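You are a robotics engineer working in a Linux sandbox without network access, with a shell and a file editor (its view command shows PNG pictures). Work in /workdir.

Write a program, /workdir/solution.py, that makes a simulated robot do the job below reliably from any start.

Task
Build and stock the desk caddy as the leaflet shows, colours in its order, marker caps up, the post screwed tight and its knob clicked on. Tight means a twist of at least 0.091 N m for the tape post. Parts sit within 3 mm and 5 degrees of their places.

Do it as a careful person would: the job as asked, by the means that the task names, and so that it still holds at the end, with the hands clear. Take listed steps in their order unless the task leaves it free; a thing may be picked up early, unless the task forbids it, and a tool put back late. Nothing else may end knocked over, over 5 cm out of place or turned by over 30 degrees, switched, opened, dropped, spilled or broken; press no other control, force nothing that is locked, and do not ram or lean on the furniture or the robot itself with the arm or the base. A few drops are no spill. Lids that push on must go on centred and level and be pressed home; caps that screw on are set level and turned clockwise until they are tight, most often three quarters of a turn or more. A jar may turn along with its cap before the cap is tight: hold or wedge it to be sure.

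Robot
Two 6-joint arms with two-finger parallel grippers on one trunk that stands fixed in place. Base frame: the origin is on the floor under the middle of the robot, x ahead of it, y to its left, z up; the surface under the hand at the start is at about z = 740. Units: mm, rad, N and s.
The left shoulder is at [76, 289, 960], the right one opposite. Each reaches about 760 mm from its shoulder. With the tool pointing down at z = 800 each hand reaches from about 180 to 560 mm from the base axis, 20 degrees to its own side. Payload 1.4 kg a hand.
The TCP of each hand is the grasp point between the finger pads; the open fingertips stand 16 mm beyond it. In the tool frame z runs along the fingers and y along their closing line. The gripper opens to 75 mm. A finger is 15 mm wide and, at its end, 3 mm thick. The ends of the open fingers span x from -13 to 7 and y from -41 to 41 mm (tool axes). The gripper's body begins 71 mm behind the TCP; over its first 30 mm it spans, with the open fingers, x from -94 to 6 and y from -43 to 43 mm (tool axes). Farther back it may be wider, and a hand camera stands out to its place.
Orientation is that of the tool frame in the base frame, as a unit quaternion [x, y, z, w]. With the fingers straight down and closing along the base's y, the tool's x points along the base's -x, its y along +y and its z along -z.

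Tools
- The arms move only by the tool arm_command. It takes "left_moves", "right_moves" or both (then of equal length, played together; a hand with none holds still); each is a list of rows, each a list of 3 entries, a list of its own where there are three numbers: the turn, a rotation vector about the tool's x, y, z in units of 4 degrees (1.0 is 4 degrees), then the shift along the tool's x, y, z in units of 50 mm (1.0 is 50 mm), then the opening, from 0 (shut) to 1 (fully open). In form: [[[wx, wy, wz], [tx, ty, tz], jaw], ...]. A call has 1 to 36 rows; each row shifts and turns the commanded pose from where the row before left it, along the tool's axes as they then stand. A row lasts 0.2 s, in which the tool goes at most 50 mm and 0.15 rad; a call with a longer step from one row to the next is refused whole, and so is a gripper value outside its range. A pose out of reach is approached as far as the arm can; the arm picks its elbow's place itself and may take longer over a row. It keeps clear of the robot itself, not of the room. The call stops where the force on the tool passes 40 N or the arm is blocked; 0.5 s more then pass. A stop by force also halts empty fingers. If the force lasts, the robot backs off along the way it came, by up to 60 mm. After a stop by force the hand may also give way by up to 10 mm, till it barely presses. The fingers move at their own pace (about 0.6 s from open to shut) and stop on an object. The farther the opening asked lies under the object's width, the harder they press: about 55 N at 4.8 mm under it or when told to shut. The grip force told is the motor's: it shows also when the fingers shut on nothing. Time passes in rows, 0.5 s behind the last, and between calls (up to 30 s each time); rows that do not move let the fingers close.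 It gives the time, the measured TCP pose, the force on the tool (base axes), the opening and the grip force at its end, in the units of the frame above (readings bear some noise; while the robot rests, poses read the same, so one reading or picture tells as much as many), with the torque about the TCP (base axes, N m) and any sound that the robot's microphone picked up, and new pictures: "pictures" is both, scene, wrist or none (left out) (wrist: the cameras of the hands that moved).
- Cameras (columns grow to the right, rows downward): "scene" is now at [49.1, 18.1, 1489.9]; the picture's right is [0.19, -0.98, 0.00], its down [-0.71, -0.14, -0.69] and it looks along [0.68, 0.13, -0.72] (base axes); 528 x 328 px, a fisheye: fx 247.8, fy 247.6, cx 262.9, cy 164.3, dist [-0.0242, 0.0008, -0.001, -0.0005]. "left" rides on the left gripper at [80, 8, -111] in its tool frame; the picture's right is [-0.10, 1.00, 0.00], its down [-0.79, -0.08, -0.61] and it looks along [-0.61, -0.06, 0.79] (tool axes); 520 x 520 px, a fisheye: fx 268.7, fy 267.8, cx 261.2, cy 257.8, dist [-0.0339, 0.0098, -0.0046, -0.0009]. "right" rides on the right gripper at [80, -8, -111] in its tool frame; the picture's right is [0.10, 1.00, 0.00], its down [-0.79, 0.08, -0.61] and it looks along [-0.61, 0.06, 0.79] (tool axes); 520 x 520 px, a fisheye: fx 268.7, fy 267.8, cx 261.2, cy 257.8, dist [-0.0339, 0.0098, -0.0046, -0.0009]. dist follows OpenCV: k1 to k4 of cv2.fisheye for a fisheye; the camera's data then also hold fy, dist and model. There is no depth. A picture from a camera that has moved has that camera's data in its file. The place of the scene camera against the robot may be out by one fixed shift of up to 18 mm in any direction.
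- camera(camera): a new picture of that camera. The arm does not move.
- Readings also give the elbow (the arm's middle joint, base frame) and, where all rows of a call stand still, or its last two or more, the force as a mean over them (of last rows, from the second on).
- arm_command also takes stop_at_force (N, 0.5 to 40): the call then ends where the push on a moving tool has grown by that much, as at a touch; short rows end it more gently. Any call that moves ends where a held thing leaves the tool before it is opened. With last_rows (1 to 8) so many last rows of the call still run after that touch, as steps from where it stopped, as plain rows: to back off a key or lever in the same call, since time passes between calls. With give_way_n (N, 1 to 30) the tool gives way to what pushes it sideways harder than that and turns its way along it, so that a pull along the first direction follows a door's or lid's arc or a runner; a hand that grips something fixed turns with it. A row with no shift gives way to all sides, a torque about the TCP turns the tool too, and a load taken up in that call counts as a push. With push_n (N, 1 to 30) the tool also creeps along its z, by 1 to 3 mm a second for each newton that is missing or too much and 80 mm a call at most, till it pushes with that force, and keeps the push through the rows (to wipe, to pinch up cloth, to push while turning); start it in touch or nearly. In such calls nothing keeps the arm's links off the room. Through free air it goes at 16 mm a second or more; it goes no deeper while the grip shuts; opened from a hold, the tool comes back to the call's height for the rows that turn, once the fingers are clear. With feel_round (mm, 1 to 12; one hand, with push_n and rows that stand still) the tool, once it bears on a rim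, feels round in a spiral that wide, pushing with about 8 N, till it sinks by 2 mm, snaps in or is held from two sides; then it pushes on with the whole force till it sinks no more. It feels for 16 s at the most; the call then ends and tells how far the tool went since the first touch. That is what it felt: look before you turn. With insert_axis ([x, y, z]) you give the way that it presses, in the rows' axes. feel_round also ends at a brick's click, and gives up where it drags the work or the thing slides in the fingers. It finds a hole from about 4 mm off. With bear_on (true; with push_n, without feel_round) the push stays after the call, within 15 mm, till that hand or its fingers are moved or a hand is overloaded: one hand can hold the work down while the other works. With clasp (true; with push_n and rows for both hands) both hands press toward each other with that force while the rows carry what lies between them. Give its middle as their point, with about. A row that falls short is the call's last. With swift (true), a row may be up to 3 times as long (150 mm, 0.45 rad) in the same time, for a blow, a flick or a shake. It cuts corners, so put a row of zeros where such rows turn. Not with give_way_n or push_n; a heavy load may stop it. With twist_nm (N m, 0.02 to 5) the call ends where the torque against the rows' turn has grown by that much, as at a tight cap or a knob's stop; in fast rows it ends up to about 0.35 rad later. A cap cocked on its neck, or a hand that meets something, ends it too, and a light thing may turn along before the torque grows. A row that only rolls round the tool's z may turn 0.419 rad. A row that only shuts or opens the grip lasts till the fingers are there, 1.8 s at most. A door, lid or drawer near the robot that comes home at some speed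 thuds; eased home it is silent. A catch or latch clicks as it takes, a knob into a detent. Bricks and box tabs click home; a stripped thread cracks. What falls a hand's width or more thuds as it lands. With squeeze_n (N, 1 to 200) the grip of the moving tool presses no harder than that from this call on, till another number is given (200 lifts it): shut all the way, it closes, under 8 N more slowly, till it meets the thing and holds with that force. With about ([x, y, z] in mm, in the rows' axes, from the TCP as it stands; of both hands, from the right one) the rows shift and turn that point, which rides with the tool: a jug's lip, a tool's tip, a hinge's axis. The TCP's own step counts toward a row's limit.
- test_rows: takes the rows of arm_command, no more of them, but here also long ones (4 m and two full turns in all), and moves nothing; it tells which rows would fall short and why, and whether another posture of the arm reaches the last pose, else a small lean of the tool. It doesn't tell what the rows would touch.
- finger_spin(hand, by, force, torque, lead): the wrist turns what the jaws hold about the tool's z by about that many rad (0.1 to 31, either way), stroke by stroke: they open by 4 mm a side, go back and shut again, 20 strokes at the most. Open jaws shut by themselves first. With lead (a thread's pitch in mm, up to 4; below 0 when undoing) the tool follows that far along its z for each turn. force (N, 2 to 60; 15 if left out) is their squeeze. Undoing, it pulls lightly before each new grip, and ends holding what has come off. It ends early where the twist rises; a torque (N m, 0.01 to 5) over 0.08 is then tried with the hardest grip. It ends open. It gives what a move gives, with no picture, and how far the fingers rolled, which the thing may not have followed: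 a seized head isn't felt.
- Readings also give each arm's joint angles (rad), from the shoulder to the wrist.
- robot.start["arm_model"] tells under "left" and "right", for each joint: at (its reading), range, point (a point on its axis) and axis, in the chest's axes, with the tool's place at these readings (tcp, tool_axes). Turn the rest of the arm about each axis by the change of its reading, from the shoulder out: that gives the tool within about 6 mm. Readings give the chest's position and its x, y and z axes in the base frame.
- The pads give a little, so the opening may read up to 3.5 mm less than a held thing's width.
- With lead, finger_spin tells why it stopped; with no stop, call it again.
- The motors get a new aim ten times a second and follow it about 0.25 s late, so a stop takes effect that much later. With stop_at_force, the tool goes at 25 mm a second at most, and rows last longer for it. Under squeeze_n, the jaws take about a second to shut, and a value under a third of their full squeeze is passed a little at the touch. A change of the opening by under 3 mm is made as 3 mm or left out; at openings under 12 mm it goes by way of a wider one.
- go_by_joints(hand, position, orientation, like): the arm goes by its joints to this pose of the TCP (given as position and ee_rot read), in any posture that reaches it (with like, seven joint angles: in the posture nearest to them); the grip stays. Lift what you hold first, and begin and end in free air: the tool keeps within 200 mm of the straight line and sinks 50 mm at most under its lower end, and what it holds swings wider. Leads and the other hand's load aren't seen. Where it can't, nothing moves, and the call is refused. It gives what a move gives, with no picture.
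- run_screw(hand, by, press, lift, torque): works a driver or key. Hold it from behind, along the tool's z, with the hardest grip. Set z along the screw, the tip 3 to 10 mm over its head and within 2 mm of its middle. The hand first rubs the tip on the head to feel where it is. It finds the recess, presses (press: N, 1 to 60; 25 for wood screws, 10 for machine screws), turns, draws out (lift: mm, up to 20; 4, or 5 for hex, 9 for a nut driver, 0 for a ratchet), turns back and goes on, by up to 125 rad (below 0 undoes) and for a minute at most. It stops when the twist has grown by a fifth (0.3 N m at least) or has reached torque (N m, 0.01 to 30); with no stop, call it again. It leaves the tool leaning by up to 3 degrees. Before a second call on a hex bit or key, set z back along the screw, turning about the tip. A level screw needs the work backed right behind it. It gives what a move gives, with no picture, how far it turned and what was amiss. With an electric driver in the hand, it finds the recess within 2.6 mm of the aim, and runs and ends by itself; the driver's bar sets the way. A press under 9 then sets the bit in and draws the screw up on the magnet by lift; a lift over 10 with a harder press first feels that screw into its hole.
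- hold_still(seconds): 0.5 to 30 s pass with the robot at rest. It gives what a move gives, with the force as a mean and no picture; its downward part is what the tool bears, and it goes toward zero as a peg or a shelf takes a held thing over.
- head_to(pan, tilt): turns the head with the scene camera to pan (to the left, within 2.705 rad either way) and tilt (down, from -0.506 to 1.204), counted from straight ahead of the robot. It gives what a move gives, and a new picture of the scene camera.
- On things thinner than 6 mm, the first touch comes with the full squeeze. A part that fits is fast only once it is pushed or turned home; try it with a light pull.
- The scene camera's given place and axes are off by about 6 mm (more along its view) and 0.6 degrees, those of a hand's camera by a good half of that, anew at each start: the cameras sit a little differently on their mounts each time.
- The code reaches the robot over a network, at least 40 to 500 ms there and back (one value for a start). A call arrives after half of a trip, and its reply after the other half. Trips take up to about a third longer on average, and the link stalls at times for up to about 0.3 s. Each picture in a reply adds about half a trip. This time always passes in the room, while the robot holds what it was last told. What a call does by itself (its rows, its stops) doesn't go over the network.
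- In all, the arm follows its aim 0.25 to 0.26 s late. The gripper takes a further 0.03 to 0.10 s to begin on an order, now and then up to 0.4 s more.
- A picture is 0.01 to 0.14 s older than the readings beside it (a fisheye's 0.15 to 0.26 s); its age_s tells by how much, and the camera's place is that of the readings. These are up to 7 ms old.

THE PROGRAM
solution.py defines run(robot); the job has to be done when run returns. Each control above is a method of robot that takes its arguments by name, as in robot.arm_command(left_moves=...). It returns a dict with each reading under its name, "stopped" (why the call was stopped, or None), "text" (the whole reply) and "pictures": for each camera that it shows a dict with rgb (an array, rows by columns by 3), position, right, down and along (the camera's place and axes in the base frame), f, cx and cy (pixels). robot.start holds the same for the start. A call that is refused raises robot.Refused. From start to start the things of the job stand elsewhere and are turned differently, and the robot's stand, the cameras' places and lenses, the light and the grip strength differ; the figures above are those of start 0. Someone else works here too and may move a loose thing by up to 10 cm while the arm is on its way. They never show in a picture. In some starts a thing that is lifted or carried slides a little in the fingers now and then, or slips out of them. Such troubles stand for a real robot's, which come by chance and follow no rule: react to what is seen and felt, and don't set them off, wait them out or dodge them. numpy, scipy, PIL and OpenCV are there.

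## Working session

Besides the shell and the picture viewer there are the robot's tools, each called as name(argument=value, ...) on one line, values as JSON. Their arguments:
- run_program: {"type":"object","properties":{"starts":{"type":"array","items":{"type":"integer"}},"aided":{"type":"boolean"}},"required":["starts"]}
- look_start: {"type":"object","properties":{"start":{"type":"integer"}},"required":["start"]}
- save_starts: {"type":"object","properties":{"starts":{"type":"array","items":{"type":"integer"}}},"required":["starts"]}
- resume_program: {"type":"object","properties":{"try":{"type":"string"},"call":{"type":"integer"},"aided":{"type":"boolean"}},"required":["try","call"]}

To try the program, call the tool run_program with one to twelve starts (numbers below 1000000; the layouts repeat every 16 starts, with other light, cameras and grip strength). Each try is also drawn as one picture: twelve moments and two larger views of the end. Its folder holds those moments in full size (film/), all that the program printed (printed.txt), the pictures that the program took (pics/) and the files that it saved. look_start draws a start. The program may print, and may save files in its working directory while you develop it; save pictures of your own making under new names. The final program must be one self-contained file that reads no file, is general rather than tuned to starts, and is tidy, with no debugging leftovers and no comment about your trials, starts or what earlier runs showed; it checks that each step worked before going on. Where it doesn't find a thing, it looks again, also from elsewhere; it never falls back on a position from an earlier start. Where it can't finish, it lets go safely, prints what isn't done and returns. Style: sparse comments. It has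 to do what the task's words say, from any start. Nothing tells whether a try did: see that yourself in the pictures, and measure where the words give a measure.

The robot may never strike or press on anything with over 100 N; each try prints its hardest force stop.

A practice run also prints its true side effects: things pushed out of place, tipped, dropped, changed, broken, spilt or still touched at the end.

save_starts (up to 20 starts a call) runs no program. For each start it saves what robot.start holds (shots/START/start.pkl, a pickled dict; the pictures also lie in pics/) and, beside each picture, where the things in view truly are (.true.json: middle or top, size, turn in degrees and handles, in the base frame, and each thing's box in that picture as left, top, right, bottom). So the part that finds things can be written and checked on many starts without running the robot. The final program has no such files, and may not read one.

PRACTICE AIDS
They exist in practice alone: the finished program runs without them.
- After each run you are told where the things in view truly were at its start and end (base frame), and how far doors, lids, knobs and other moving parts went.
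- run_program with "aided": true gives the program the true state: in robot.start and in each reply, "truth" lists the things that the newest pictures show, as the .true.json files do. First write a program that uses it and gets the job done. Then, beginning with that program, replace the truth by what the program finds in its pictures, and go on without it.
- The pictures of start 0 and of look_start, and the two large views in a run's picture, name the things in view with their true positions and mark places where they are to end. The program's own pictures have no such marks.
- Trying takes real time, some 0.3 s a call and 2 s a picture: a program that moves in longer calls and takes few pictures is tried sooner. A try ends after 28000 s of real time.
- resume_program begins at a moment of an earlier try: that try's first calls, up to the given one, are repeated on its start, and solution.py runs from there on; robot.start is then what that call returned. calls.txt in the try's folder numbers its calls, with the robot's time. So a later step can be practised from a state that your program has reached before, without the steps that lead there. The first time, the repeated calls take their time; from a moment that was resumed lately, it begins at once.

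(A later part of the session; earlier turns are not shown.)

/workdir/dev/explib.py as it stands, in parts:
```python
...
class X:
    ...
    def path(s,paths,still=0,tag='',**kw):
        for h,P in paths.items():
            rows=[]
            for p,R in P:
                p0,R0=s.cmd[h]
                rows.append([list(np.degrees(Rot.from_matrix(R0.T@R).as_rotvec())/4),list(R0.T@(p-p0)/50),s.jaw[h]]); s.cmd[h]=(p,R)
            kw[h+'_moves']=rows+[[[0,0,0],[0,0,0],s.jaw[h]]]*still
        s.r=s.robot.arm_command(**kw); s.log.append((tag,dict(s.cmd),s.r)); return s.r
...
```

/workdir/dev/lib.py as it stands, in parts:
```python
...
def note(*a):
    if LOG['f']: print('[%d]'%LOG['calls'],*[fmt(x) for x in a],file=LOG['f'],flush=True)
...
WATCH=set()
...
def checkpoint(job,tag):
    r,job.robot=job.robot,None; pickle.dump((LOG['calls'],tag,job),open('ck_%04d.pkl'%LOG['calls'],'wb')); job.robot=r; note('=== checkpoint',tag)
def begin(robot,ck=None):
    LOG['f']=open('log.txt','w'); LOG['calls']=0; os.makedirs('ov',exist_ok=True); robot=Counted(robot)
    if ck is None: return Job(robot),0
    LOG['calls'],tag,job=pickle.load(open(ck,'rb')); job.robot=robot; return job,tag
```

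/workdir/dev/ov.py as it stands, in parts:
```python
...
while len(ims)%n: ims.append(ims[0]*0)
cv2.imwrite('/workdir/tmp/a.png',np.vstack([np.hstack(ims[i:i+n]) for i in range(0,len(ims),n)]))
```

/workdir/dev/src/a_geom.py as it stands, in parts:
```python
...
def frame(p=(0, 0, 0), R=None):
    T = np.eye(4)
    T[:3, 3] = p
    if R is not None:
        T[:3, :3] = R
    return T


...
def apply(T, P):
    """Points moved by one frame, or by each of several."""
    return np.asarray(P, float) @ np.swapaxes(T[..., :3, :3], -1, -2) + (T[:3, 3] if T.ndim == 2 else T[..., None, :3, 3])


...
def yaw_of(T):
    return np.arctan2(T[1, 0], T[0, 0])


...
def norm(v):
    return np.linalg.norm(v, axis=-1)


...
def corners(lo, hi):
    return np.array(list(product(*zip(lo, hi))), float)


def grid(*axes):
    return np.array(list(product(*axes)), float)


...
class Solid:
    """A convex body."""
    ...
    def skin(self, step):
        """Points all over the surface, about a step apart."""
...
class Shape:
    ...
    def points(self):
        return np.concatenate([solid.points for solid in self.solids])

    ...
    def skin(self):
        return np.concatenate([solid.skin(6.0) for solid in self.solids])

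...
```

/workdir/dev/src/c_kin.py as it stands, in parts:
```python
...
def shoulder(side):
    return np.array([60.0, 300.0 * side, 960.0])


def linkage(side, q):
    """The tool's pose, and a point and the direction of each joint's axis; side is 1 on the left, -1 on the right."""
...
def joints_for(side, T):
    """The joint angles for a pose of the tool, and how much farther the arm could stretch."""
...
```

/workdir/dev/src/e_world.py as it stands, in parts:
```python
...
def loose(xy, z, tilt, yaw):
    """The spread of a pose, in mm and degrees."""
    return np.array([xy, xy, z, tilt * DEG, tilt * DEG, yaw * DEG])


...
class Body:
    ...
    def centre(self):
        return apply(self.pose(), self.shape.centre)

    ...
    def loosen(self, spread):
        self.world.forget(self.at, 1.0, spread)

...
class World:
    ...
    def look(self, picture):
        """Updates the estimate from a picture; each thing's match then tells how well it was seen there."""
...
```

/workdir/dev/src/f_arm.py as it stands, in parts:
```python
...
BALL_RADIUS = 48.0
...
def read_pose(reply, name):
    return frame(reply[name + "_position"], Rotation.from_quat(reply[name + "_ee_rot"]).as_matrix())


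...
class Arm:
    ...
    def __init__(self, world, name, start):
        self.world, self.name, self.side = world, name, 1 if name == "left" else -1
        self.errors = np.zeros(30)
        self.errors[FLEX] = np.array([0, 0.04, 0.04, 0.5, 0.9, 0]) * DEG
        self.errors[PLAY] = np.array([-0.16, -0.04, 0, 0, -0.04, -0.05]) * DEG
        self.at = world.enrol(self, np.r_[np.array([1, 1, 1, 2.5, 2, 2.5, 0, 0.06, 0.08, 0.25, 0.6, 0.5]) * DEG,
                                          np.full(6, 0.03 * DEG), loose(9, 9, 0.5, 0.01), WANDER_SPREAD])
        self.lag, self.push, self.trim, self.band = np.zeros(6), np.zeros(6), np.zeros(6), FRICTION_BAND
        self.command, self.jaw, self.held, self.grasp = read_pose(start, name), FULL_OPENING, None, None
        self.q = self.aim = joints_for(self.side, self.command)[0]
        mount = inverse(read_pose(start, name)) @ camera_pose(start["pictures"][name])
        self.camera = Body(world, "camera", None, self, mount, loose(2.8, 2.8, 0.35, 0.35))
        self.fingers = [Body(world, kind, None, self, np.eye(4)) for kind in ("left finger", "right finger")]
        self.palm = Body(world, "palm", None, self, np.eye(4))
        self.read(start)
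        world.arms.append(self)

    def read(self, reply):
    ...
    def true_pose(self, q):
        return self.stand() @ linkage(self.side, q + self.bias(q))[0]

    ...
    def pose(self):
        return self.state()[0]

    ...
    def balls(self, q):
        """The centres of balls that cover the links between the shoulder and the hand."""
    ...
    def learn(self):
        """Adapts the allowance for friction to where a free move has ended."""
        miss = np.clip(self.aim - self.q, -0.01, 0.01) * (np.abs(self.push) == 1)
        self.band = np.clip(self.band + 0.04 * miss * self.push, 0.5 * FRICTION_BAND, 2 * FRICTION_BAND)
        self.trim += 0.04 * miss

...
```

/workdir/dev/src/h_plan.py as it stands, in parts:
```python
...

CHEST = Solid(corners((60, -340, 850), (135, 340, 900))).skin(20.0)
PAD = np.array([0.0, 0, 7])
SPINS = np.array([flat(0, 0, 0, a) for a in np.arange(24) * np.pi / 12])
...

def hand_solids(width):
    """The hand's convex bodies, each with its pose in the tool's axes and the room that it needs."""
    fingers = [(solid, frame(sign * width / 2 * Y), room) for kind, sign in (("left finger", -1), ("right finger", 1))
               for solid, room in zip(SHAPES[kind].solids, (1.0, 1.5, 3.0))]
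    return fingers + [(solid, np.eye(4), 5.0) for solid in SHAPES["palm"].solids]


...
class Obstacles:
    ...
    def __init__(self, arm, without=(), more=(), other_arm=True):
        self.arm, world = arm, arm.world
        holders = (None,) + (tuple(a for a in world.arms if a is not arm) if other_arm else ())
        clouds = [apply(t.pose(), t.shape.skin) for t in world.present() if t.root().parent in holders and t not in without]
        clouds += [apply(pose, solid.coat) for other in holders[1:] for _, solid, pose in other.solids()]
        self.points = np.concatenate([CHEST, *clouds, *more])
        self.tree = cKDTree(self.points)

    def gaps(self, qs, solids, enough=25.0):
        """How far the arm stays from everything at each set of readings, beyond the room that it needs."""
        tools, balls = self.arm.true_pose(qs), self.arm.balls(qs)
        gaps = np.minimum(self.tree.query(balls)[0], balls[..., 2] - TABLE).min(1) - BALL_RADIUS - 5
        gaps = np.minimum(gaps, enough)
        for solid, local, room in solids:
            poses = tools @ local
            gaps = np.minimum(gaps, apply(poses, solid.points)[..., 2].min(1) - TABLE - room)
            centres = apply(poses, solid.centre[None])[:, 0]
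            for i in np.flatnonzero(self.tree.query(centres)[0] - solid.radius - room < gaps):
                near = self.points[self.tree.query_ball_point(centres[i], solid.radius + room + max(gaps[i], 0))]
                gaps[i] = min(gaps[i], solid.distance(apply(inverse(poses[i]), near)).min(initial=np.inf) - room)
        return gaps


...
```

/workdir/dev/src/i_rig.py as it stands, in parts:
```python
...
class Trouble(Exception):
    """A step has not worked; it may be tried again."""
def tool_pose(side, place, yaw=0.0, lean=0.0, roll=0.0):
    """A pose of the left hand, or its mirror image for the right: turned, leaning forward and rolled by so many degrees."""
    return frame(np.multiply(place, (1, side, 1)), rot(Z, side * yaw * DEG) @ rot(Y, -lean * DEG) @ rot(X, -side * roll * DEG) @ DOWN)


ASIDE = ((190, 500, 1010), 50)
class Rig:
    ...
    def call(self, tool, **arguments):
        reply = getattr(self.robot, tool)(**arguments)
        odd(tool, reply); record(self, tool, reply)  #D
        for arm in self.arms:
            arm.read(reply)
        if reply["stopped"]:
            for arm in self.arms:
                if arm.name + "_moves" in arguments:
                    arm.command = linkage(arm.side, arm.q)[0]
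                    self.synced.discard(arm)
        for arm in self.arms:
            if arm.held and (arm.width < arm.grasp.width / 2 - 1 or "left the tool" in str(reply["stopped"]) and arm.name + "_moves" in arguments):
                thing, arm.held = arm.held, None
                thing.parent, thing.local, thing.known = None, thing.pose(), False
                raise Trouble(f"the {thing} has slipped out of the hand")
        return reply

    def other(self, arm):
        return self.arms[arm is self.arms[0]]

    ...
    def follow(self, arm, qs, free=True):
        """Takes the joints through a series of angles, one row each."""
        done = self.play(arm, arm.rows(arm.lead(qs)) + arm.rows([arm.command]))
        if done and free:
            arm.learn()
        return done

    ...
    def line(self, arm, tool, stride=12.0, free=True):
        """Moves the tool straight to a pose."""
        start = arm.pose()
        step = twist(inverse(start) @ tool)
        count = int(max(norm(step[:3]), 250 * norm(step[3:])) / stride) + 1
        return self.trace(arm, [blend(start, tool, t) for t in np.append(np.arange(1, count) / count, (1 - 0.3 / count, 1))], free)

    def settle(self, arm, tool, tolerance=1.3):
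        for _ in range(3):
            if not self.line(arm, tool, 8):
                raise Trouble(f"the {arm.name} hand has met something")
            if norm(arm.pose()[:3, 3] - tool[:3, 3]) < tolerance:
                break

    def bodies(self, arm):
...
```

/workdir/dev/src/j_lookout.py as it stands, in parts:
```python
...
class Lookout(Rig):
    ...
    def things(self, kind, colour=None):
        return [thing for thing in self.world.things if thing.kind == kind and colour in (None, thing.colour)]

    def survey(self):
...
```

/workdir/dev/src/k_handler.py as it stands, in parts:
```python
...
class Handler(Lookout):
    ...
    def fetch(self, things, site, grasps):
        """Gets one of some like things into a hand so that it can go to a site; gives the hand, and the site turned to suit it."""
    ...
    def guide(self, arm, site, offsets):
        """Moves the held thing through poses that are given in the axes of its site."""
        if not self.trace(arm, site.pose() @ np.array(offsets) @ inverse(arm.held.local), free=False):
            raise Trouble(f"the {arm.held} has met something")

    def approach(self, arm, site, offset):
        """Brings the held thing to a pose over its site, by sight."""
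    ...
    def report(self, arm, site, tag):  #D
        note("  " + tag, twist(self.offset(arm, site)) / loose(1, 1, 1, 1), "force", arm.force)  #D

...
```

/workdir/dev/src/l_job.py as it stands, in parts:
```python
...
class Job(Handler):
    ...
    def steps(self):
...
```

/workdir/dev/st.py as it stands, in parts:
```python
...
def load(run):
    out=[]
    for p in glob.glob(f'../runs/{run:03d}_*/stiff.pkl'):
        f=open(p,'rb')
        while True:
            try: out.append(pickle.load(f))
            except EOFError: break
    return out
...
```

```bash
cd /workdir/dev; cat > sc.py <<'E'
from lib import *
import re,collections
D=[d for p in glob.glob('../runs/023_*/self.pkl') for d in pickle.load(open(p,'rb'))]
C=collections.Counter(); B=[];F=[]
for q0,qs,t in D:
    m=re.search(r'\(row (\d+): ([^;]*); short by ([\d.]+) mm and ([\d.]+) rad',t)
    C[m.group(2) if m else t[:60]]+=1
    if m:
        k=int(m.group(1))-1; B.append((m.group(2),qs[k-1] if k else q0,qs[k],float(m.group(3)),float(m.group(4)))); F+=list(qs[:k][::-1][:6])
    elif not t.startswith('REF'): F+=list(qs[::-1][:6])
F=np.array(F)
if __name__=='__main__':
    print(C); 
    for b in B[:60]:
        T,P,ax=linkage(-1,b[2]); print(b[0][-18:],b[2],'tcp',T[:3,3].round(),'w',P[4].round(),'j4',P[3].round(),'el',P[2].round(),b[3:])
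E
python sc.py
```

```text
Counter({'every row is in reach': 512, "the arm would meet the robot's body": 286, 'the arm would meet the other arm': 2})
t the robot's body [ 1.11 -0.89  2.39  1.01  1.88  0.02] tcp [ 175. -182.  990.] w [ 104. -212. 1144.] j4 [  84. -252. 1203.] el [ -23. -466. 1125.] (4.0, 0.035)
t the robot's body [-0.85  0.75  2.33  0.37  0.75  0.16] tcp [ 274. -351.  752.] w [ 227. -490.  841.] j4 [ 242. -507.  912.] el [ 192. -451. 1153.] (5.0, 0.052)
t the robot's body [1.11 0.02 2.36 0.65 1.92 0.41] tcp [ 197. -115.  850.] w [ 169.  -79. 1016.] j4 [ 166.  -87. 1089.] el [  71. -278. 1224.] (6.0, 0.017)
t the robot's body [-1.3   0.36  2.48  0.44  0.86 -0.34] tcp [ 200. -441.  790.] w [ 123. -525.  919.] j4 [ 126. -534.  992.] el [  90. -408. 1207.] (8.0, 0.052)
t the robot's body [-0.45  0.17  2.37  0.97  1.71  1.34] tcp [ 206. -349.  827.] w [ 262. -398.  982.] j4 [ 287. -410. 1051.] el [ 118. -328. 1220.] (4.0, 0.035)
t the robot's body [ 1.11  0.95  1.29  1.24  1.55 -1.08] tcp [255.  12. 788.] w [256.  94. 940.] j4 [ 267.  116. 1010.] el [ 164.  -90. 1114.] (5.0, 0.017)
t the robot's body [0.38 0.36 2.53 0.48 1.3  0.13] tcp [ 166. -203.  768.] w [ 258. -220.  912.] j4 [ 275. -214.  984.] el [ 165. -258. 1207.] (9.0, 0.017)
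t the robot's body [ 1.42  0.59  1.96  0.69  2.65 -0.63] tcp [262. -21. 883.] w [111.  43. 935.] j4 [ 112.   50. 1008.] el [  85. -134. 1179.] (11.0, 0.052)
t the robot's body [0.99 0.21 2.04 0.89 1.5  1.57] tcp [179. -16. 874.] w [ 226.  -46. 1037.] j4 [ 226.  -46. 1111.] el [ 101. -237. 1218.] (6.0, 0.017)
t the robot's body [ 1.05  0.63  2.    1.06  2.05 -0.11] tcp [ 228. -171.  826.] w [215. -33. 926.] j4 [234.   1. 989.] el [ 148. -148. 1174.] (5.0, 0.052)
t the robot's body [ 1.07  0.39  2.05  0.66  1.53 -0.69] tcp [223. -44. 813.] w [217. -12. 982.] j4 [ 215.  -15. 1056.] el [ 118. -194. 1204.] (7.0, 0.035)
t the robot's body [-0.57  0.38  2.88 -1.18  2.19 -0.43] tcp [ 254. -558.  823.] w [ 239. -416.  919.] j4 [ 185. -380.  955.] el [ 159. -364. 1205.] (11.0, 0.035)
t the robot's body [ 1.   -0.35  2.57  0.94  1.59 -0.83] tcp [ 160. -211.  870.] w [ 147. -165. 1035.] j4 [ 147. -165. 1109.] el [  21. -360. 1208.] (7.0, 0.052)
t the robot's body [ 0.55  0.43  2.61 -0.2   0.74  1.45] tcp [198. -36. 815.] w [ 263. -175.  892.] j4 [ 244. -187.  963.] el [ 171. -232. 1200.] (4.0, 0.017)
t the robot's body [ 1.28  0.35  2.18  0.19  2.2  -0.83] tcp [279.  -0. 858.] w [155.  16. 975.] j4 [ 146.  -13. 1043.] el [  91. -195. 1208.] (4.0, 0.017)
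t the robot's body [1.18 1.   1.16 1.46 1.72 1.57] tcp [181.  48. 798.] w [228. 113. 950.] j4 [ 241.  144. 1016.] el [ 151.  -75. 1102.] (7.0, 0.017)
t the robot's body [-0.7  -0.43  2.53  0.65  1.71  0.27] tcp [ 208. -441.  890.] w [ 198. -416. 1060.] j4 [ 177. -398. 1128.] el [  -8. -243. 1200.] (4.0, 0.017)
t the robot's body [ 0.23  0.61  2.37  0.47  0.61 -0.12] tcp [ 202. -130.  792.] w [ 302. -242.  875.] j4 [ 323. -237.  945.] el [ 226. -261. 1177.] (7.0, 0.017)
t the robot's body [ 1.15  0.02  2.39  0.85  1.91 -0.69] tcp [ 207. -174.  866.] w [ 153.  -94. 1008.] j4 [ 156.  -86. 1082.] el [  71. -276. 1224.] (5.0, 0.052)
t the robot's body [ 1.53 -0.17  2.62  0.98  2.18 -1.05] tcp [ 190. -202.  895.] w [  66. -144.  998.] j4 [  66. -123. 1069.] el [  59. -325. 1220.] (3.0, 0.087)
t the robot's body [ 0.5   0.19  2.64 -0.12  1.35  0.76] tcp [ 265. -113.  783.] w [ 265. -189.  938.] j4 [ 237. -203. 1005.] el [ 121. -267. 1219.] (9.0, 0.017)
t the robot's body [-1.6   0.17  2.43  1.4   1.31  1.3 ] tcp [ 142. -369.  903.] w [  54. -487.  993.] j4 [  52. -543. 1042.] el [  58. -365. 1220.] (5.0, 0.122)
t the robot's body [-0.99 -0.66  2.74  0.86  1.41  1.38] tcp [ 194. -377.  873.] w [ 124. -397. 1029.] j4 [ 116. -385. 1101.] el [ -18. -182. 1169.] (7.0, 0.07)
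t the robot's body [1.11 0.65 1.9  0.49 1.56 1.81] tcp [198.  79. 763.] w [226.  34. 927.] j4 [ 222.   28. 1001.] el [ 139. -139. 1171.] (13.0, 0.017)
t the robot's body [ 0.43  0.47  2.34  1.1   2.04 -1.08] tcp [ 212. -350.  851.] w [ 263. -207.  930.] j4 [ 310. -185.  983.] el [ 186. -242. 1196.] (7.0, 0.07)
t the robot's body [ 1.12  0.46  1.93  0.79  1.22 -1.83] tcp [197.  22. 813.] w [211.  11. 984.] j4 [ 212.   14. 1058.] el [ 120. -176. 1196.] (15.0, 0.087)
t the robot's body [ 0.66 -0.27  2.56  0.61  1.81  0.32] tcp [ 227. -204.  857.] w [ 211. -184. 1027.] j4 [ 197. -195. 1098.] el [  19. -331. 1214.] (4.0, 0.0)
t the robot's body [0.77 0.18 2.25 0.62 1.06 0.06] tcp [181. -66. 854.] w [ 261. -106. 1001.] j4 [ 256. -111. 1074.] el [ 108. -254. 1220.] (6.0, 0.017)
t the robot's body [ 1.24  0.27  2.1   1.28  1.45 -0.72] tcp [ 119. -156.  885.] w [ 147.  -47. 1015.] j4 [ 159.  -13. 1080.] el [  90. -214. 1214.] (14.0, 0.105)
t the robot's body [ 0.88  0.22  2.37  0.55  1.58 -0.81] tcp [ 230. -146.  801.] w [ 224. -102.  967.] j4 [ 224. -102. 1041.] el [ 109. -240. 1218.] (6.0, 0.035)
t the robot's body [-0.79  0.35  2.54  0.32  1.29  1.58] tcp [ 273. -390.  765.] w [ 217. -460.  912.] j4 [ 221. -464.  986.] el [ 137. -379. 1208.] (6.0, 0.07)
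t the robot's body [-0.24  0.52  2.34  0.99  0.91 -0.28] tcp [ 184. -235.  837.] w [ 281. -354.  915.] j4 [ 328. -366.  971.] el [ 206. -336. 1190.] (6.0, 0.017)
t the robot's body [ 0.68  0.3   2.61 -0.39  1.4   0.25] tcp [278. -72. 769.] w [ 258. -139.  926.] j4 [ 225. -166.  987.] el [ 137. -237. 1212.] (9.0, 0.017)
t the robot's body [-0.55 -0.45  2.43  0.93  1.61  0.21] tcp [ 205. -386.  912.] w [ 205. -390. 1084.] j4 [ 191. -381. 1156.] el [ -21. -250. 1198.] (6.0, 0.017)
t the robot's body [ 1.3   1.26  0.54  1.18  1.73 -0.78] tcp [255. 195. 809.] w [202. 216. 971.] j4 [ 198.  205. 1044.] el [ 132.  -39. 1042.] (18.0, 0.052)
t the robot's body [ 0.72 -0.07  2.42  1.02  1.41 -1.7 ] tcp [ 197. -202.  854.] w [ 211. -167. 1022.] j4 [ 224. -156. 1094.] el [  61. -299. 1223.] (6.0, 0.052)
t the robot's body [ 1.43  0.19  2.32  0.9   2.06 -1.44] tcp [ 203. -114.  865.] w [ 94. -59. 986.] j4 [  97.  -40. 1057.] el [  70. -231. 1219.] (8.0, 0.087)
t the robot's body [-0.36 -0.18  2.52  0.69  1.21 -0.03] tcp [ 242. -307.  859.] w [ 246. -370. 1019.] j4 [ 239. -367. 1092.] el [  35. -291. 1220.] (5.0, 0.017)
t the robot's body [-0.29  0.66  2.37  0.34  0.68 -0.33] tcp [ 272. -238.  757.] w [ 302. -372.  860.] j4 [ 317. -377.  933.] el [ 234. -352. 1169.] (5.0, 0.017)
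t the robot's body [ 0.85 -0.85  2.48  1.19  1.76 -0.45] tcp [ 167. -254.  945.] w [ 122. -230. 1109.] j4 [ 106. -247. 1179.] el [ -58. -434. 1134.] (4.0, 0.035)
t the robot's body [1.15 0.25 2.28 0.78 2.26 0.57] tcp [ 222. -151.  841.] w [168. -60. 977.] j4 [ 173.  -49. 1050.] el [  95. -223. 1216.] (4.0, 0.035)
t the robot's body [-1.16  0.48  2.36  0.86  1.04 -0.8 ] tcp [ 161. -390.  795.] w [ 154. -513.  914.] j4 [ 170. -549.  977.] el [ 118. -431. 1194.] (9.0, 0.052)
t the robot's body [ 0.45  0.82  2.4   0.64  2.31 -1.47] tcp [ 250. -368.  767.] w [ 245. -210.  835.] j4 [ 289. -188.  891.] el [ 252. -206. 1139.] (5.0, 0.07)
t the robot's body [ 1.05  0.91  1.94 -0.81  1.45  0.96] tcp [288. 211. 780.] w [270.  68. 874.] j4 [237.  11. 907.] el [ 173. -102. 1123.] (5.0, 0.017)
t the robot's body [ 0.99  0.6   1.87  0.79  1.36 -0.36] tcp [207. -40. 790.] w [257.   0. 950.] j4 [ 262.    8. 1023.] el [ 153. -159. 1178.] (6.0, 0.017)
t the robot's body [1.39 0.71 1.48 0.94 2.28 1.84] tcp [213. 121. 840.] w [135. 121. 993.] j4 [ 135.  120. 1067.] el [  94. -111. 1160.] (4.0, 0.017)
t the robot's body [0.91 0.87 1.85 1.06 2.39 0.74] tcp [ 279. -183.  783.] w [263. -37. 872.] j4 [290.  -2. 932.] el [ 195. -125. 1131.] (7.0, 0.052)
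t the robot's body [-0.6  -0.21  2.63  0.7   1.59  1.17] tcp [ 215. -360.  833.] w [ 204. -399. 1001.] j4 [ 202. -397. 1075.] el [  31. -280. 1218.] (6.0, 0.052)
t the robot's body [-1.3  -0.13  2.5   0.98  1.28  0.78] tcp [ 168. -396.  874.] w [ 110. -477. 1015.] j4 [ 114. -492. 1087.] el [  56. -287. 1222.] (7.0, 0.087)
t the robot's body [ 1.12  1.07  0.79  1.42  1.2  -0.32] tcp [205. 107. 846.] w [275. 144. 999.] j4 [ 280.  153. 1072.] el [ 170.  -73. 1086.] (4.0, 0.017)
t the robot's body [0.17 0.16 2.53 0.71 1.66 0.49] tcp [ 180. -275.  804.] w [ 261. -267.  955.] j4 [ 279. -263. 1027.] el [ 120. -290. 1221.] (6.0, 0.0)
t the robot's body [ 0.99  1.07  2.06 -1.18  1.46  1.44] tcp [296. 177. 749.] w [268.  20. 814.] j4 [231. -37. 841.] el [ 197.  -89. 1086.] (4.0, 0.017)
t the robot's body [0.33 0.88 2.09 1.15 2.07 0.03] tcp [ 196. -337.  811.] w [ 309. -215.  855.] j4 [ 368. -195.  896.] el [ 272. -228. 1127.] (6.0, 0.035)
t the robot's body [ 0.9   0.36  2.28  0.5   1.58 -0.35] tcp [ 222. -121.  781.] w [235. -78. 947.] j4 [ 235.  -78. 1021.] el [ 129. -212. 1207.] (6.0, 0.017)
t the robot's body [ 1.24  0.43  2.13  1.28  2.02 -0.44] tcp [ 191. -192.  888.] w [147. -48. 971.] j4 [ 163.   -3. 1028.] el [ 102. -177. 1200.] (4.0, 0.07)
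t the robot's body [-0.18  0.2   2.7  -0.15  0.8  -0.01] tcp [ 299. -227.  799.] w [ 273. -339.  927.] j4 [ 246. -334.  995.] el [ 131. -313. 1219.] (6.0, 0.017)
meet the other arm [1.26 1.02 0.93 1.03 1.68 2.01] tcp [210. 231. 822.] w [216. 182. 987.] j4 [ 213.  171. 1060.] el [ 136.  -66. 1097.] (7.0, 0.017)
t the robot's body [-0.38 -0.32  2.49  0.85  1.48  0.26] tcp [ 220. -335.  881.] w [ 229. -368. 1050.] j4 [ 220. -364. 1123.] el [   0. -276. 1210.] (6.0, 0.017)
t the robot's body [ 1.38  0.88  1.19  0.78  1.95 -0.73] tcp [243. 172. 845.] w [154. 180. 992.] j4 [ 150.  159. 1063.] el [ 103.  -80. 1128.] (13.0, 0.035)
t the robot's body [ 0.72  0.53  2.01  1.26  1.37 -1.26] tcp [ 201. -186.  834.] w [ 283. -104.  961.] j4 [ 317.  -74. 1019.] el [ 176. -198. 1187.] (6.0, 0.052)
```

```bash
cd /workdir/dev; cat > sc2.py <<'E'
from sc import *
from scipy.optimize import minimize
Bq=np.array([b[2] for b in B if 'body' in b[0]]); Bf=np.array([b[1] for b in B if 'body' in b[0]])
class A: 
    side=-1
    bias=lambda s,q:0*q
    stand=lambda s:np.eye(4)
hs=hand_solids(75)
parts={i:apply(T,s.skin(14.0)) for i,(s,T,r) in enumerate(hs)}
def clouds(q):
    T=linkage(-1,q)[0]
    return [apply(T,P) for P in parts.values()],Arm.balls(A(),q)
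def dist(P,x):
    X0,z0,z1,Y0=x[:4]
    d=np.stack([P[...,0]-X0,np.maximum(z0-P[...,2],P[...,2]-z1),np.abs(P[...,1])-Y0],-1)
    return norm(np.maximum(d,0))+np.minimum(d.max(-1),0)
cb,cf=clouds(Bq),clouds(np.r_[F[::3],Bf])
def gaps(c,x): return np.stack([dist(P,x).min(1) for P in c[0]]+list((dist(c[1],x)-48).T),1)
def cost(x):
    return np.mean(np.minimum(np.maximum(gaps(cb,x).min(1)-x[4]+4,0),30))+2*np.mean(np.minimum(np.maximum(x[4]-gaps(cf,x).min(1),0),30))
if __name__=='__main__':
    x=np.array([135,850,900,340,20.])
    r=minimize(cost,x,method='Nelder-Mead',options=dict(maxfev=400,initial_simplex=x+np.r_[np.zeros((1,5)),np.eye(5)*20])); print(r.x,r.fun); x=r.x
    g=gaps(cb,x); print('boundary',np.percentile(g.min(1),[0,5,25,50,75,90,95,100])); print('free',np.percentile(gaps(cf,x).min(1),[0,1,2,5,10,25]))
    for k in np.unique(g.argmin(1)): print(k,np.sort(g.min(1)[g.argmin(1)==k]).round())
E
python sc2.py
```

```text
[159.18 795.74 854.96 421.57   5.59] 5.865687972029618
boundary [-60.06 -15.65  -4.27   0.27   3.64   9.2   47.1  124.4 ]
free [-52.45 -17.24 -11.21  -3.9    2.51   8.99]
0 [-9. -7. -7. -5. -3. -1. -1. -1.  0.  0.  0.  0.  0.  1.  1.  1.  1.  1.  2.  2.  2.  2.  2.  3.  3.  4.  4.  4.  4.  5.  8.  8.  8. 11. 34. 36. 43. 48. 48. 49. 65. 70.]
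1 [-9. -4. -1. -0. -0.  0.  0.  1.  1.  1.  2.  4.  4.  6.  8.  9. 57.]
2 [-16.  -6.  -4.  -4.  -4.  -3.  -3.  -3.  -2.  -2.  -1.   0.   1.   1.  32.  50.  79.]
3 [ -6.  -5.  -4.  -4.  -3.  -3.  -3.  -2.  -2.  -2.  -2.  -2.  -1.  -1.  -1.  -0.  -0.  -0.   0.   1.   1.   1.   1.   1.   2.   2.   2.   2.   2.   2.   2.   2.   2.   3.   3.   3.   3.   3.   3.
   3.   4.   4.   4.   4.   5.   5.   5.   5.   5.   5.   5.   6.   6.   8.  10.  17.  25.  50.  62. 110.]
4 [-3. -2. -1. -1. -1. -1. -0.  0.  1.  1.  1.  2.  2.  2.  2.  3.  3.  3.  3.  3.  4.  5.  5.  6.  7.  8. 22. 45.]
5 [-10.  -9.  -7.  -6.  -6.  -6.  -5.  -4.  -4.  -4.  -4.  -4.  -3.  -3.  -3.  -3.  -3.  -2.  -2.  -2.  -1.  -1.  -0.  -0.   0.   0.   1.   1.   1.   1.   1.   2.   2.   2.   3.   4.   4.   5.   5.
   6.   6.   8.  15.  22.  29.  32.  50.]
6 [-10.  -8.  -7.  -6.  -3.  -2.   2.]
8 [-28. -24. -19. -19. -19. -19. -17. -17. -16. -16. -15. -15. -15. -15. -14. -14. -14. -13. -13. -12. -12. -11. -11. -11. -11. -11. -11. -10. -10. -10. -10. -10.  -9.  -7.  -6.  -6.  -6.  -5.  -5.
  -5.  -5.  -4.  -3.  -3.  -3.  -2.  -1.   1.   1.   2.   4.   5.   5.  59.  62.]
11 [124.]
15 [-13.  -7.]
16 [-0.]
22 [-60. -50. -30. -21. -13. -10.  -8.  -0.   8.]
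```

```bash
cd /workdir/dev; cat > sc3.py <<'E'
from sc2 import *
x=np.array([159.18,600,854.96,421.57,5.59])
g=gaps(cb,x).min(1)
for i in np.flatnonzero(g>12):
    P=np.concatenate([c[i] for c in cb[0]]); j=np.argmin(P[:,0]); b=cb[1][i]; k=4+np.argmin(b[[4,5,11],0]); k=[4,5,11][k-4]
    print(round(g[i]),Bq[i],'hand minx',P[j].round(),'ball',k,b[k].round())
import matplotlib; matplotlib.use('Agg'); import matplotlib.pyplot as plt
fig,ax=plt.subplots(1,2,figsize=(16,8))
P=np.concatenate(cf[0][:8],1).reshape(-1,3); P=P[P[:,0]<230]
ax[0].plot(P[:,0],P[:,2],',k'); ax[1].scatter(P[:,1],P[:,2],c=P[:,0],s=0.3,vmin=100,vmax=200,cmap='jet')
o=np.argsort(-P[:,0]); ax[1].scatter(P[o,1],P[o,2],c=P[o,0],s=2,vmin=100,vmax=200,cmap='jet')
ax[0].grid(); ax[1].grid(); plt.savefig('/workdir/tmp/a.png',dpi=80)
E
python sc3.py
```

```text
110 [ 1.11 -0.89  2.39  1.01  1.88  0.02] hand minx [  48. -292. 1025.] ball 11 [  80. -259. 1105.]
48 [-0.7  -0.43  2.53  0.65  1.71  0.27] hand minx [ 112. -326.  972.] ball 11 [ 152. -378. 1035.]
22 [ 1.53 -0.17  2.62  0.98  2.18 -1.05] hand minx [  20. -140. 1008.] ball 11 [  63. -206. 1017.]
45 [ 0.66 -0.27  2.56  0.61  1.81  0.32] hand minx [  83. -210.  948.] ball 11 [ 161. -222. 1011.]
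43 [-0.55 -0.45  2.43  0.93  1.61  0.21] hand minx [  93. -311. 1017.] ball 11 [ 152. -357. 1068.]
57 [-0.36 -0.18  2.52  0.69  1.21 -0.03] hand minx [ 109. -333.  963.] ball 11 [ 186. -347. 1011.]
62 [ 0.85 -0.85  2.48  1.19  1.76 -0.45] hand minx [  74. -359. 1042.] ball 11 [  81. -276. 1089.]
36 [-0.38 -0.32  2.49  0.85  1.48  0.26] hand minx [ 104. -296. 1000.] ball 11 [ 170. -344. 1041.]
15 [-1.73 -0.19  2.68  1.18  0.67  1.67] hand minx [  -6. -431.  988.] ball 4 [  34. -465. 1061.]
50 [-0.71 -0.13  2.5   0.76  0.81 -0.05] hand minx [ 102. -334.  969.] ball 11 [ 163. -389. 1013.]
48 [-1.41 -0.9   2.83  0.52  0.8   0.49] hand minx [  31. -408. 1033.] ball 11 [  70. -359.  995.]
62 [-0.35 -0.35  2.59  0.54  1.32  0.03] hand minx [ 113. -328.  949.] ball 11 [ 177. -343. 1012.]
32 [-0.56  0.15  2.47  0.83  0.81 -0.3 ] hand minx [  99. -353.  944.] ball 11 [ 186. -380.  987.]
17 [ 0.89 -0.06  2.37  1.14  2.12  0.37] hand minx [  61. -224. 1009.] ball 11 [ 148. -190. 1053.]
32 [ 1.39 -1.25  2.98  0.68  2.47 -1.28] hand minx [  27. -226. 1001.] ball 4 [  64. -280. 1064.]
59 [-0.51 -0.53  2.65  0.48  1.59  0.05] hand minx [ 101. -341.  944.] ball 11 [ 156. -354. 1015.]
124 [-0.61 -0.88  2.44  1.46  0.95  1.34] hand minx [  74. -348. 1134.] ball 11 [  65. -303. 1110.]
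65 [ 0.17 -0.81  2.52  1.29  2.29  1.54] hand minx [ 105. -319.  984.] ball 11 [  86. -295. 1085.]
25 [-0.13 -0.58  2.57  1.11  1.66 -1.23] hand minx [ 100. -441. 1038.] ball 11 [ 121. -308. 1058.]
49 [-0.48 -0.69  2.52  0.93  1.58  0.39] hand minx [  85. -273. 1006.] ball 11 [ 124. -333. 1067.]
29 [ 0.84 -0.01  2.45  1.32  2.04 -0.08] hand minx [  89. -300. 1050.] ball 11 [ 144. -207. 1054.]
50 [ 1.1  -0.13  2.35  1.33  2.15  0.1 ] hand minx [  65. -262. 1067.] ball 11 [ 118. -186. 1078.]
22 [ 0.41 -0.06  2.64  0.49  1.54  0.24] hand minx [  87. -225.  934.] ball 11 [ 176. -250.  970.]
50 [-1.49 -0.1   2.49  1.32  0.89  1.37] hand minx [  29. -476. 1025.] ball 11 [  69. -411. 1057.]
34 [-1.   -0.47  2.5   1.4   0.92 -1.27] hand minx [   3. -374.  986.] ball 11 [  94. -353. 1088.]
79 [-0.96 -0.45  2.54  1.31  0.99  1.06] hand minx [  90. -362.  948.] ball 11 [  98. -354. 1074.]
70 [-0.4  -0.77  2.46  1.04  1.73  0.41] hand minx [  72. -269. 1020.] ball 11 [ 112. -322. 1087.]Traceback (most recent call last):
  File "/workdir/dev/sc3.py", line 7, in <module>
    import matplotlib; matplotlib.use('Agg'); import matplotlib.pyplot as plt
    ^^^^^^^^^^^^^^^^^
ModuleNotFoundError: No module named 'matplotlib'
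```

View /workdir/tmp/a.png

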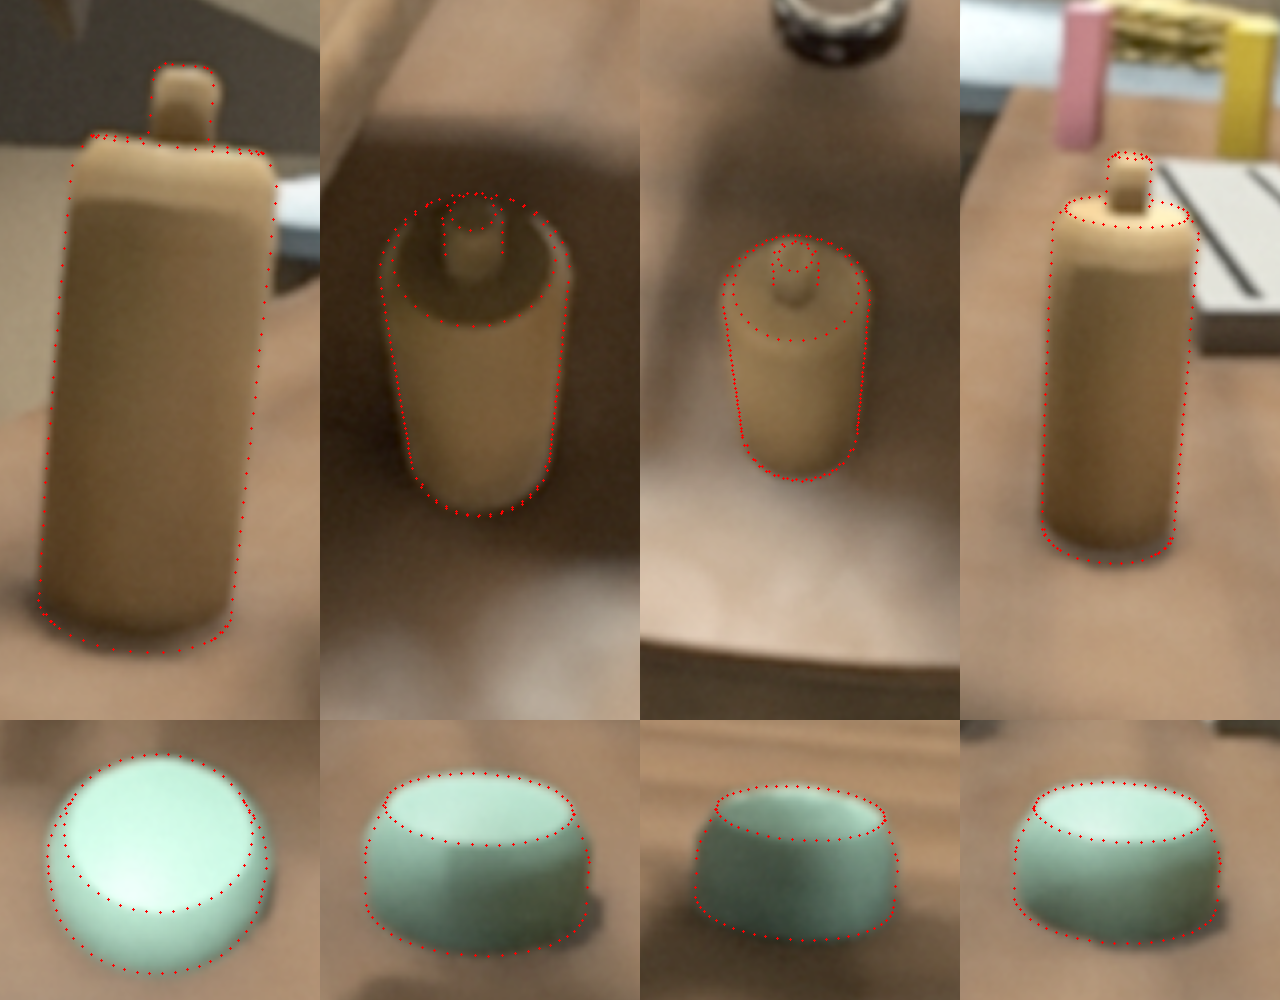

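```bash
cd /workdir/dev; cat > sc3.py <<'E'
from sc2 import *
def G(c,x):
    g=gaps(c,(x[0],600,x[1],x[2]))
    T=np.concatenate(c[0],1); pil=(norm(T[...,:2]-shoulder(-1)[:2])-x[3]).min(1)
    g[:,8]+=x[4]; g[:,-1]+=x[5]
    return np.c_[g,pil]
for x in ((165,860,430,60,0,0),(165,860,430,70,8,20),(168,865,430,75,8,20)):
    g=G(cb,x); f=G(cf,x)
    print(x,'boundary',np.percentile(g.min(1),[25,50,75,90,95,98,100]),'free',np.percentile(f.min(1),[1,2,5,10,25]))
for i in np.flatnonzero(g.min(1)>0):
    P=np.concatenate([c[i] for c in cb[0]]); j=np.argmin(P[:,0]); print(g[i].min().round(),g[i].argmin(),Bq[i],P[j].round())
for k in np.unique(g.argmin(1)): print(k,np.percentile(g.min(1)[g.argmin(1)==k],[0,25,50,75,100]).round(), np.percentile(f[:,k],[0,1,2,5]).round())
print([ (i,s.points.min(0),s.points.max(0)) for i,(s,T,r) in enumerate(hs)])
E
python sc3.py
```

```text
(165, 860, 430, 60, 0, 0) boundary [-13.39  -6.81  -3.48  -0.77  -0.11   1.81  17.26] free [-29.8  -25.14 -14.83  -7.94   1.04]
(165, 860, 430, 70, 8, 20) boundary [-12.04  -6.69  -3.34  -0.67   0.21   1.96  11.05] free [-36.69 -26.36 -12.49  -4.59   2.1 ]
(168, 865, 430, 75, 8, 20) boundary [-15.94 -10.56  -7.2   -5.23  -3.59  -1.25   6.05] free [-41.69 -31.04 -16.2   -9.15  -1.46]
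1.0 8 [-0.57  0.38  2.88 -1.18  2.19 -0.43] [ 126. -445.  819.]
6.0 23 [ 1.53 -0.17  2.62  0.98  2.18 -1.05] [  20. -140. 1008.]
3.0 8 [-1.24  0.46  2.38  0.05  0.87  0.33] [ 107. -561.  913.]
1.0 2 [-0.44 -0.1   2.93 -0.24  2.53  1.71] [ 119. -456.  884.]
0 [-23. -12.  -8.  -7.  -1.] [-16.  -5.  -3.   5.]
1 [-18. -10.  -9.  -7.  -5.] [-11.  -4.  -2.   4.]
2 [-26. -13. -12. -10.   1.] [-13.  -6.  -1.   9.]
3 [-22. -11.  -8.  -6.  -2.] [-16.  -5.  -3.   1.]
4 [-11.  -8.  -7.  -5.  -4.] [-8. -4. -2.  1.]
5 [-28. -13. -11.  -8.  -3.] [-19.  -7.  -4.   1.]
6 [-20. -17. -16. -12.  -8.] [-10.  -2.   2.   8.]
8 [-33. -17. -13.  -8.   3.] [-25. -12. -10.  -2.]
9 [-6. -5. -4. -3. -2.] [-13.  -3.  -0.   8.]
15 [-16. -16. -16. -16. -16.] [-11.  15.  28.  61.]
16 [-11. -11. -11. -11. -11.] [-24.   9.  20.  40.]
22 [-50. -36. -21. -12.  -5.] [-42.  -7.   5.  23.]
23 [-68. -36. -23. -16.   6.] [-66. -39. -28. -13.]
[(0, array([-28. ,  -7.6, -11.4]), array([ 7., -0., 16.])), (1, array([-70., -25., -60.]), array([ 7., -0., -2.])), (2, array([-96., -26., -72.]), array([  5.,  -3., -55.])), (3, array([-28. ,   0. , -11.4]), array([ 7. ,  7.6, 16. ])), (4, array([-70.,   0., -60.]), array([ 7., 25., -2.])), (5, array([-96.,   3., -72.]), array([  5.,  26., -55.])), (6, array([-96., -44., -84.]), array([  7.,  44., -61.])), (7, array([ -75.88,  -31.18, -200.  ]), array([-12.12,  31.18, -80.  ])), (8, array([  70.,  -22., -134.]), array([104.,  22., -99.])), (9, array([ -15.  ,  -11.97, -127.64]), array([  85.  ,   11.97, -104.36])), (10, array([ -96.,  -18., -104.]), array([-70.,  18., -80.]))]
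```

```bash
cd /workdir/dev/src; python - <<'E'
import re
def sub(f,a,b,n=1):
    s=open(f).read(); assert s.count(a)>=1,(f,a); open(f,'w').write(s.replace(a,b) if n==0 else s.replace(a,b,n))
sub('h_plan.py',"CHEST = Solid(corners((60, -340, 850), (135, 340, 900))).skin(20.0)\n","")
sub('h_plan.py','''def hand_solids(width):''','''def trunk_gap(side, P):
    """How far points are from the robot's trunk and from the arm's own shoulder."""
    beyond = np.stack([P[..., 0], np.abs(P[..., 1]), P[..., 2]], -1) - (165, 430, 860)
    return np.minimum(norm(np.maximum(beyond, 0)) + np.minimum(beyond.max(-1), 0), norm(P[..., :2] - shoulder(side)[:2]) - 68)


def hand_solids(width):''')
sub('h_plan.py',"np.concatenate([CHEST, *clouds, *more])","np.concatenate([[-1e3 * X], *clouds, *more])")
sub('h_plan.py','''        tools, balls = self.arm.true_pose(qs), self.arm.balls(qs)
        gaps = np.minimum(self.tree.query(balls)[0], balls[..., 2] - TABLE).min(1) - BALL_RADIUS - 5
        gaps = np.minimum(gaps, enough)
        for solid, local, room in solids:
            poses = tools @ local
''','''        arm = self.arm
        tools, balls, (readings, joints, _) = arm.true_pose(qs), arm.balls(qs), linkage(arm.side, qs)
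        gaps = np.minimum(self.tree.query(balls)[0], balls[..., 2] - TABLE).min(1) - BALL_RADIUS - 5
        gaps = np.minimum(np.minimum(gaps, enough), trunk_gap(arm.side, joints[:, 4]) - 65 - arm.berth)
        for solid, local, room in solids:
            near = trunk_gap(arm.side, apply(readings @ local, solid.centre[None])[:, 0]) - solid.radius - arm.berth < gaps
            gaps[near] = np.minimum(gaps[near], trunk_gap(arm.side, apply(readings[near] @ local, solid.coat)).min(1) - arm.berth)
            poses = tools @ local
''')
sub('f_arm.py',"        self.command, self.jaw, self.held, self.grasp = read_pose(start, name), FULL_OPENING, None, None\n","        self.command, self.jaw, self.held, self.grasp, self.berth = read_pose(start, name), FULL_OPENING, None, None, 2.0\n")
sub('i_rig.py','''            for arm in self.arms:
                if arm.name + "_moves" in arguments:
                    arm.command = linkage(arm.side, arm.q)[0]
                    self.synced.discard(arm)
''','''            for arm in self.arms:
                if arm.name + "_moves" in arguments:
                    self.lose_command(arm)
''')
sub('i_rig.py','''    def other(self, arm):''','''    def lose_command(self, arm):
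        """After a stop the robot goes on from about where the hand is."""
        arm.command = linkage(arm.side, arm.q)[0]
        self.synced.discard(arm)

    def other(self, arm):''')
sub('i_rig.py','''        if done and free:
            arm.learn()
''','''        if done and free and np.abs(arm.aim - arm.q).max() > 0.06:
            note("SHORT", (arm.aim - arm.q) * 1000)  #D
            self.lose_command(arm)
            arm.berth += 4
            return False
        if done and free:
            arm.learn()
''')
sub('i_rig.py','''        for _ in range(3):
            if not self.line(arm, tool, 8):
                raise Trouble(f"the {arm.name} hand has met something")
            if norm(arm.pose()[:3, 3] - tool[:3, 3]) < tolerance:
                break
''','''        for tolerance in (1.3, 1.3, 3.5):
            if not self.line(arm, tool, 8):
                break
            if norm(arm.pose()[:3, 3] - tool[:3, 3]) < tolerance:
                return
        raise Trouble(f"the {arm.name} hand has met something")
''')
sub('i_rig.py',"def settle(self, arm, tool, tolerance=1.3):","def settle(self, arm, tool):")
E
cd ..; cat > sc4.py <<'E'
from sc import *
Bq=np.array([b[2] for b in B if 'body' in b[0]])
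def g(q):
    T,P,_=linkage(-1,q)
    return np.minimum(np.min([trunk_gap(-1,apply(T@l,s.coat)).min(1) for s,l,r in hand_solids(75)],0),trunk_gap(-1,P[:,4])-65)-2
print(np.sort(g(Bq))[-20:]); print(np.percentile(g(F),[1,2,5,10,20]))
print(g(np.array([[0.95,0.36,2.1,1.07,1.82,-0.56],[0.95,0.58,2.18,0.78,1.82,-0.56]])))
for v in (ASIDE,)+SURVEY: print(g(joints_for(-1,tool_pose(-1,*v))[0][None]))
E
python sc4.py; cat t5.py
```

```text
[-3.99 -3.97 -3.9  -3.57 -3.32 -3.28 -3.25 -3.13 -3.03 -2.94 -2.93 -2.77 -2.75 -2.37 -2.31 -1.55 -1.23 -1.16 -0.9  10.88]
[-31.16 -21.06 -10.3   -2.31   5.98]
[ 1.81 -8.24]
[62.95]
[132.62]
[231.04]
[224.4]
[123.54]
from lib import *
def load(s):
    L=survey_log(s); start=L[-1][2]; w=World(); arms=[Arm(w,h,start) for h in ('left','right')]
    for a in arms: a.read(L[1][2])
    for k,c,kn,p,l in pickle.load(open(f'../tmp/lay{s%16}.pkl','rb')): w.add(k,c,None if p is None else w.things[p],l if kn else None)
    return w,arms
def steps(w):
    of=lambda k,c=None:[t for t in w.things if t.kind==k and c in (None,t.colour)]
    base=of('base')[0]; px=GROOVE_X+(SLOTS[2]+SLOTS[3])/2
    out=[(of('long wall'),frame((GROOVE_X,y,GROOVE_FLOOR))) for y in sorted((25,-25),key=lambda y:-apply(base.pose(),(0,y,0))[0])]
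    out+=[(of('cross wall'),flat(GROOVE_X+x,0,BASE_TOP,np.pi/2)) for x in SLOTS]
    out+=[(of('plate'),frame((px,0,58))),(of('post'),frame((STUD_X,0,BASE_TOP)))]
    out+=[(of('roll',c),frame((STUD_X,0,BASE_TOP+15*i))) for i,c in enumerate(ROLL_COLOURS)]
    out+=[(of('knob'),frame((STUD_X,0,BASE_TOP+POST_LENGTH)))]
    out+=[(of('memo',c),frame((GROOVE_X+(SLOTS[i]+SLOTS[i+1])/2,0,BASE_TOP))) for i,c in enumerate(MEMO_COLOURS)]
    out+=[(of('marker',c),frame((px+x,0,BASE_TOP))) for x,c in zip(HOLES,MARKER_COLOURS)]
    return base,out
if __name__=='__main__':
  for s in map(int,sys.argv[1:]):
    w,arms=load(s); base,S=steps(w); q=[]; t0=time.time()
    for things,local in S:
        goal=base.pose()@local; best=(-np.inf,None,None,None); things=[t for t in things if t.parent is not base]
        for t in things:
            for a in arms:
                sc,g=best_grasp([Station(a,t,t.pose(),45),Station(a,t,goal,45,12)],GRASPS[t.kind])
                if sc>best[0]: best=(sc,g,a,t)
        sc,g,a,t=best
        if g is None:
            t=things[0]; f=lambda pose,sp:''.join(a.name[0] for a in arms if best_grasp([Station(a,t,pose,45,sp)],GRASPS[t.kind])[1])
            q.append('%s[%s>%s]'%(t.kind[:2].upper(),f(t.pose(),None),f(goal,12)))
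        else: q.append('%s%s%.1f/%d'%(t.kind[:2],a.name[0].upper(),sc,np.degrees(np.arccos(-g.tool[2,2]))))
        t.parent,t.local=base,local
    print(s%16,base.pose()[:2,3].round(),'%.0fs'%(time.time()-t0),*q,flush=True)
```

```bash
cd /workdir; cat > solution.py <<'E'
import sys; sys.path.insert(0,'/workdir/dev')
from lib import *
def run(robot):
    job,first=begin(robot)
    WATCH.update(('tape post','post'))
    job.survey(); checkpoint(job,0)
    S=job.steps()
    arm,site=job.fetch(job.things('post'),S[7].site,SCREWING)
    checkpoint(job,'held')
    job.approach(arm,site,frame(17*Z)); 
    for z in np.arange(14,-5,-3):
        job.guide(arm,site,[frame((z+1.5)*Z),frame(z*Z),frame(z*Z)]); job.report(arm,site,'z %d'%z)
    job.look(arm); job.report(arm,site,'seen'); job.site=site
    note([t for t in job.robot.last.get('truth',[]) if 'post' in t['name'] or 'base' in t['name']])
    checkpoint(job,'on')
    for k in range(2):
        r=job.call('finger_spin',hand=arm.name,by=12,lead=1.0,torque=0.15); note(r['text'])
        job.lose_command(arm)
        if arm.held:
            t=arm.held; arm.held=None; t.put(job.base,site.local,loose(0.5,4,0.5,1))
        arm.jaw=arm.width; job.base.loosen(loose(5,0,0,5)); job.look(arm); note(t.match,t.local[:3,3],job.base.pose()[:3,3],np.degrees(yaw_of(job.base.pose())))
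        note([t for t in job.robot.last.get('truth',[]) if 'post' in t['name'] or 'base' in t['name']])
E
```

```text
(no output)
```

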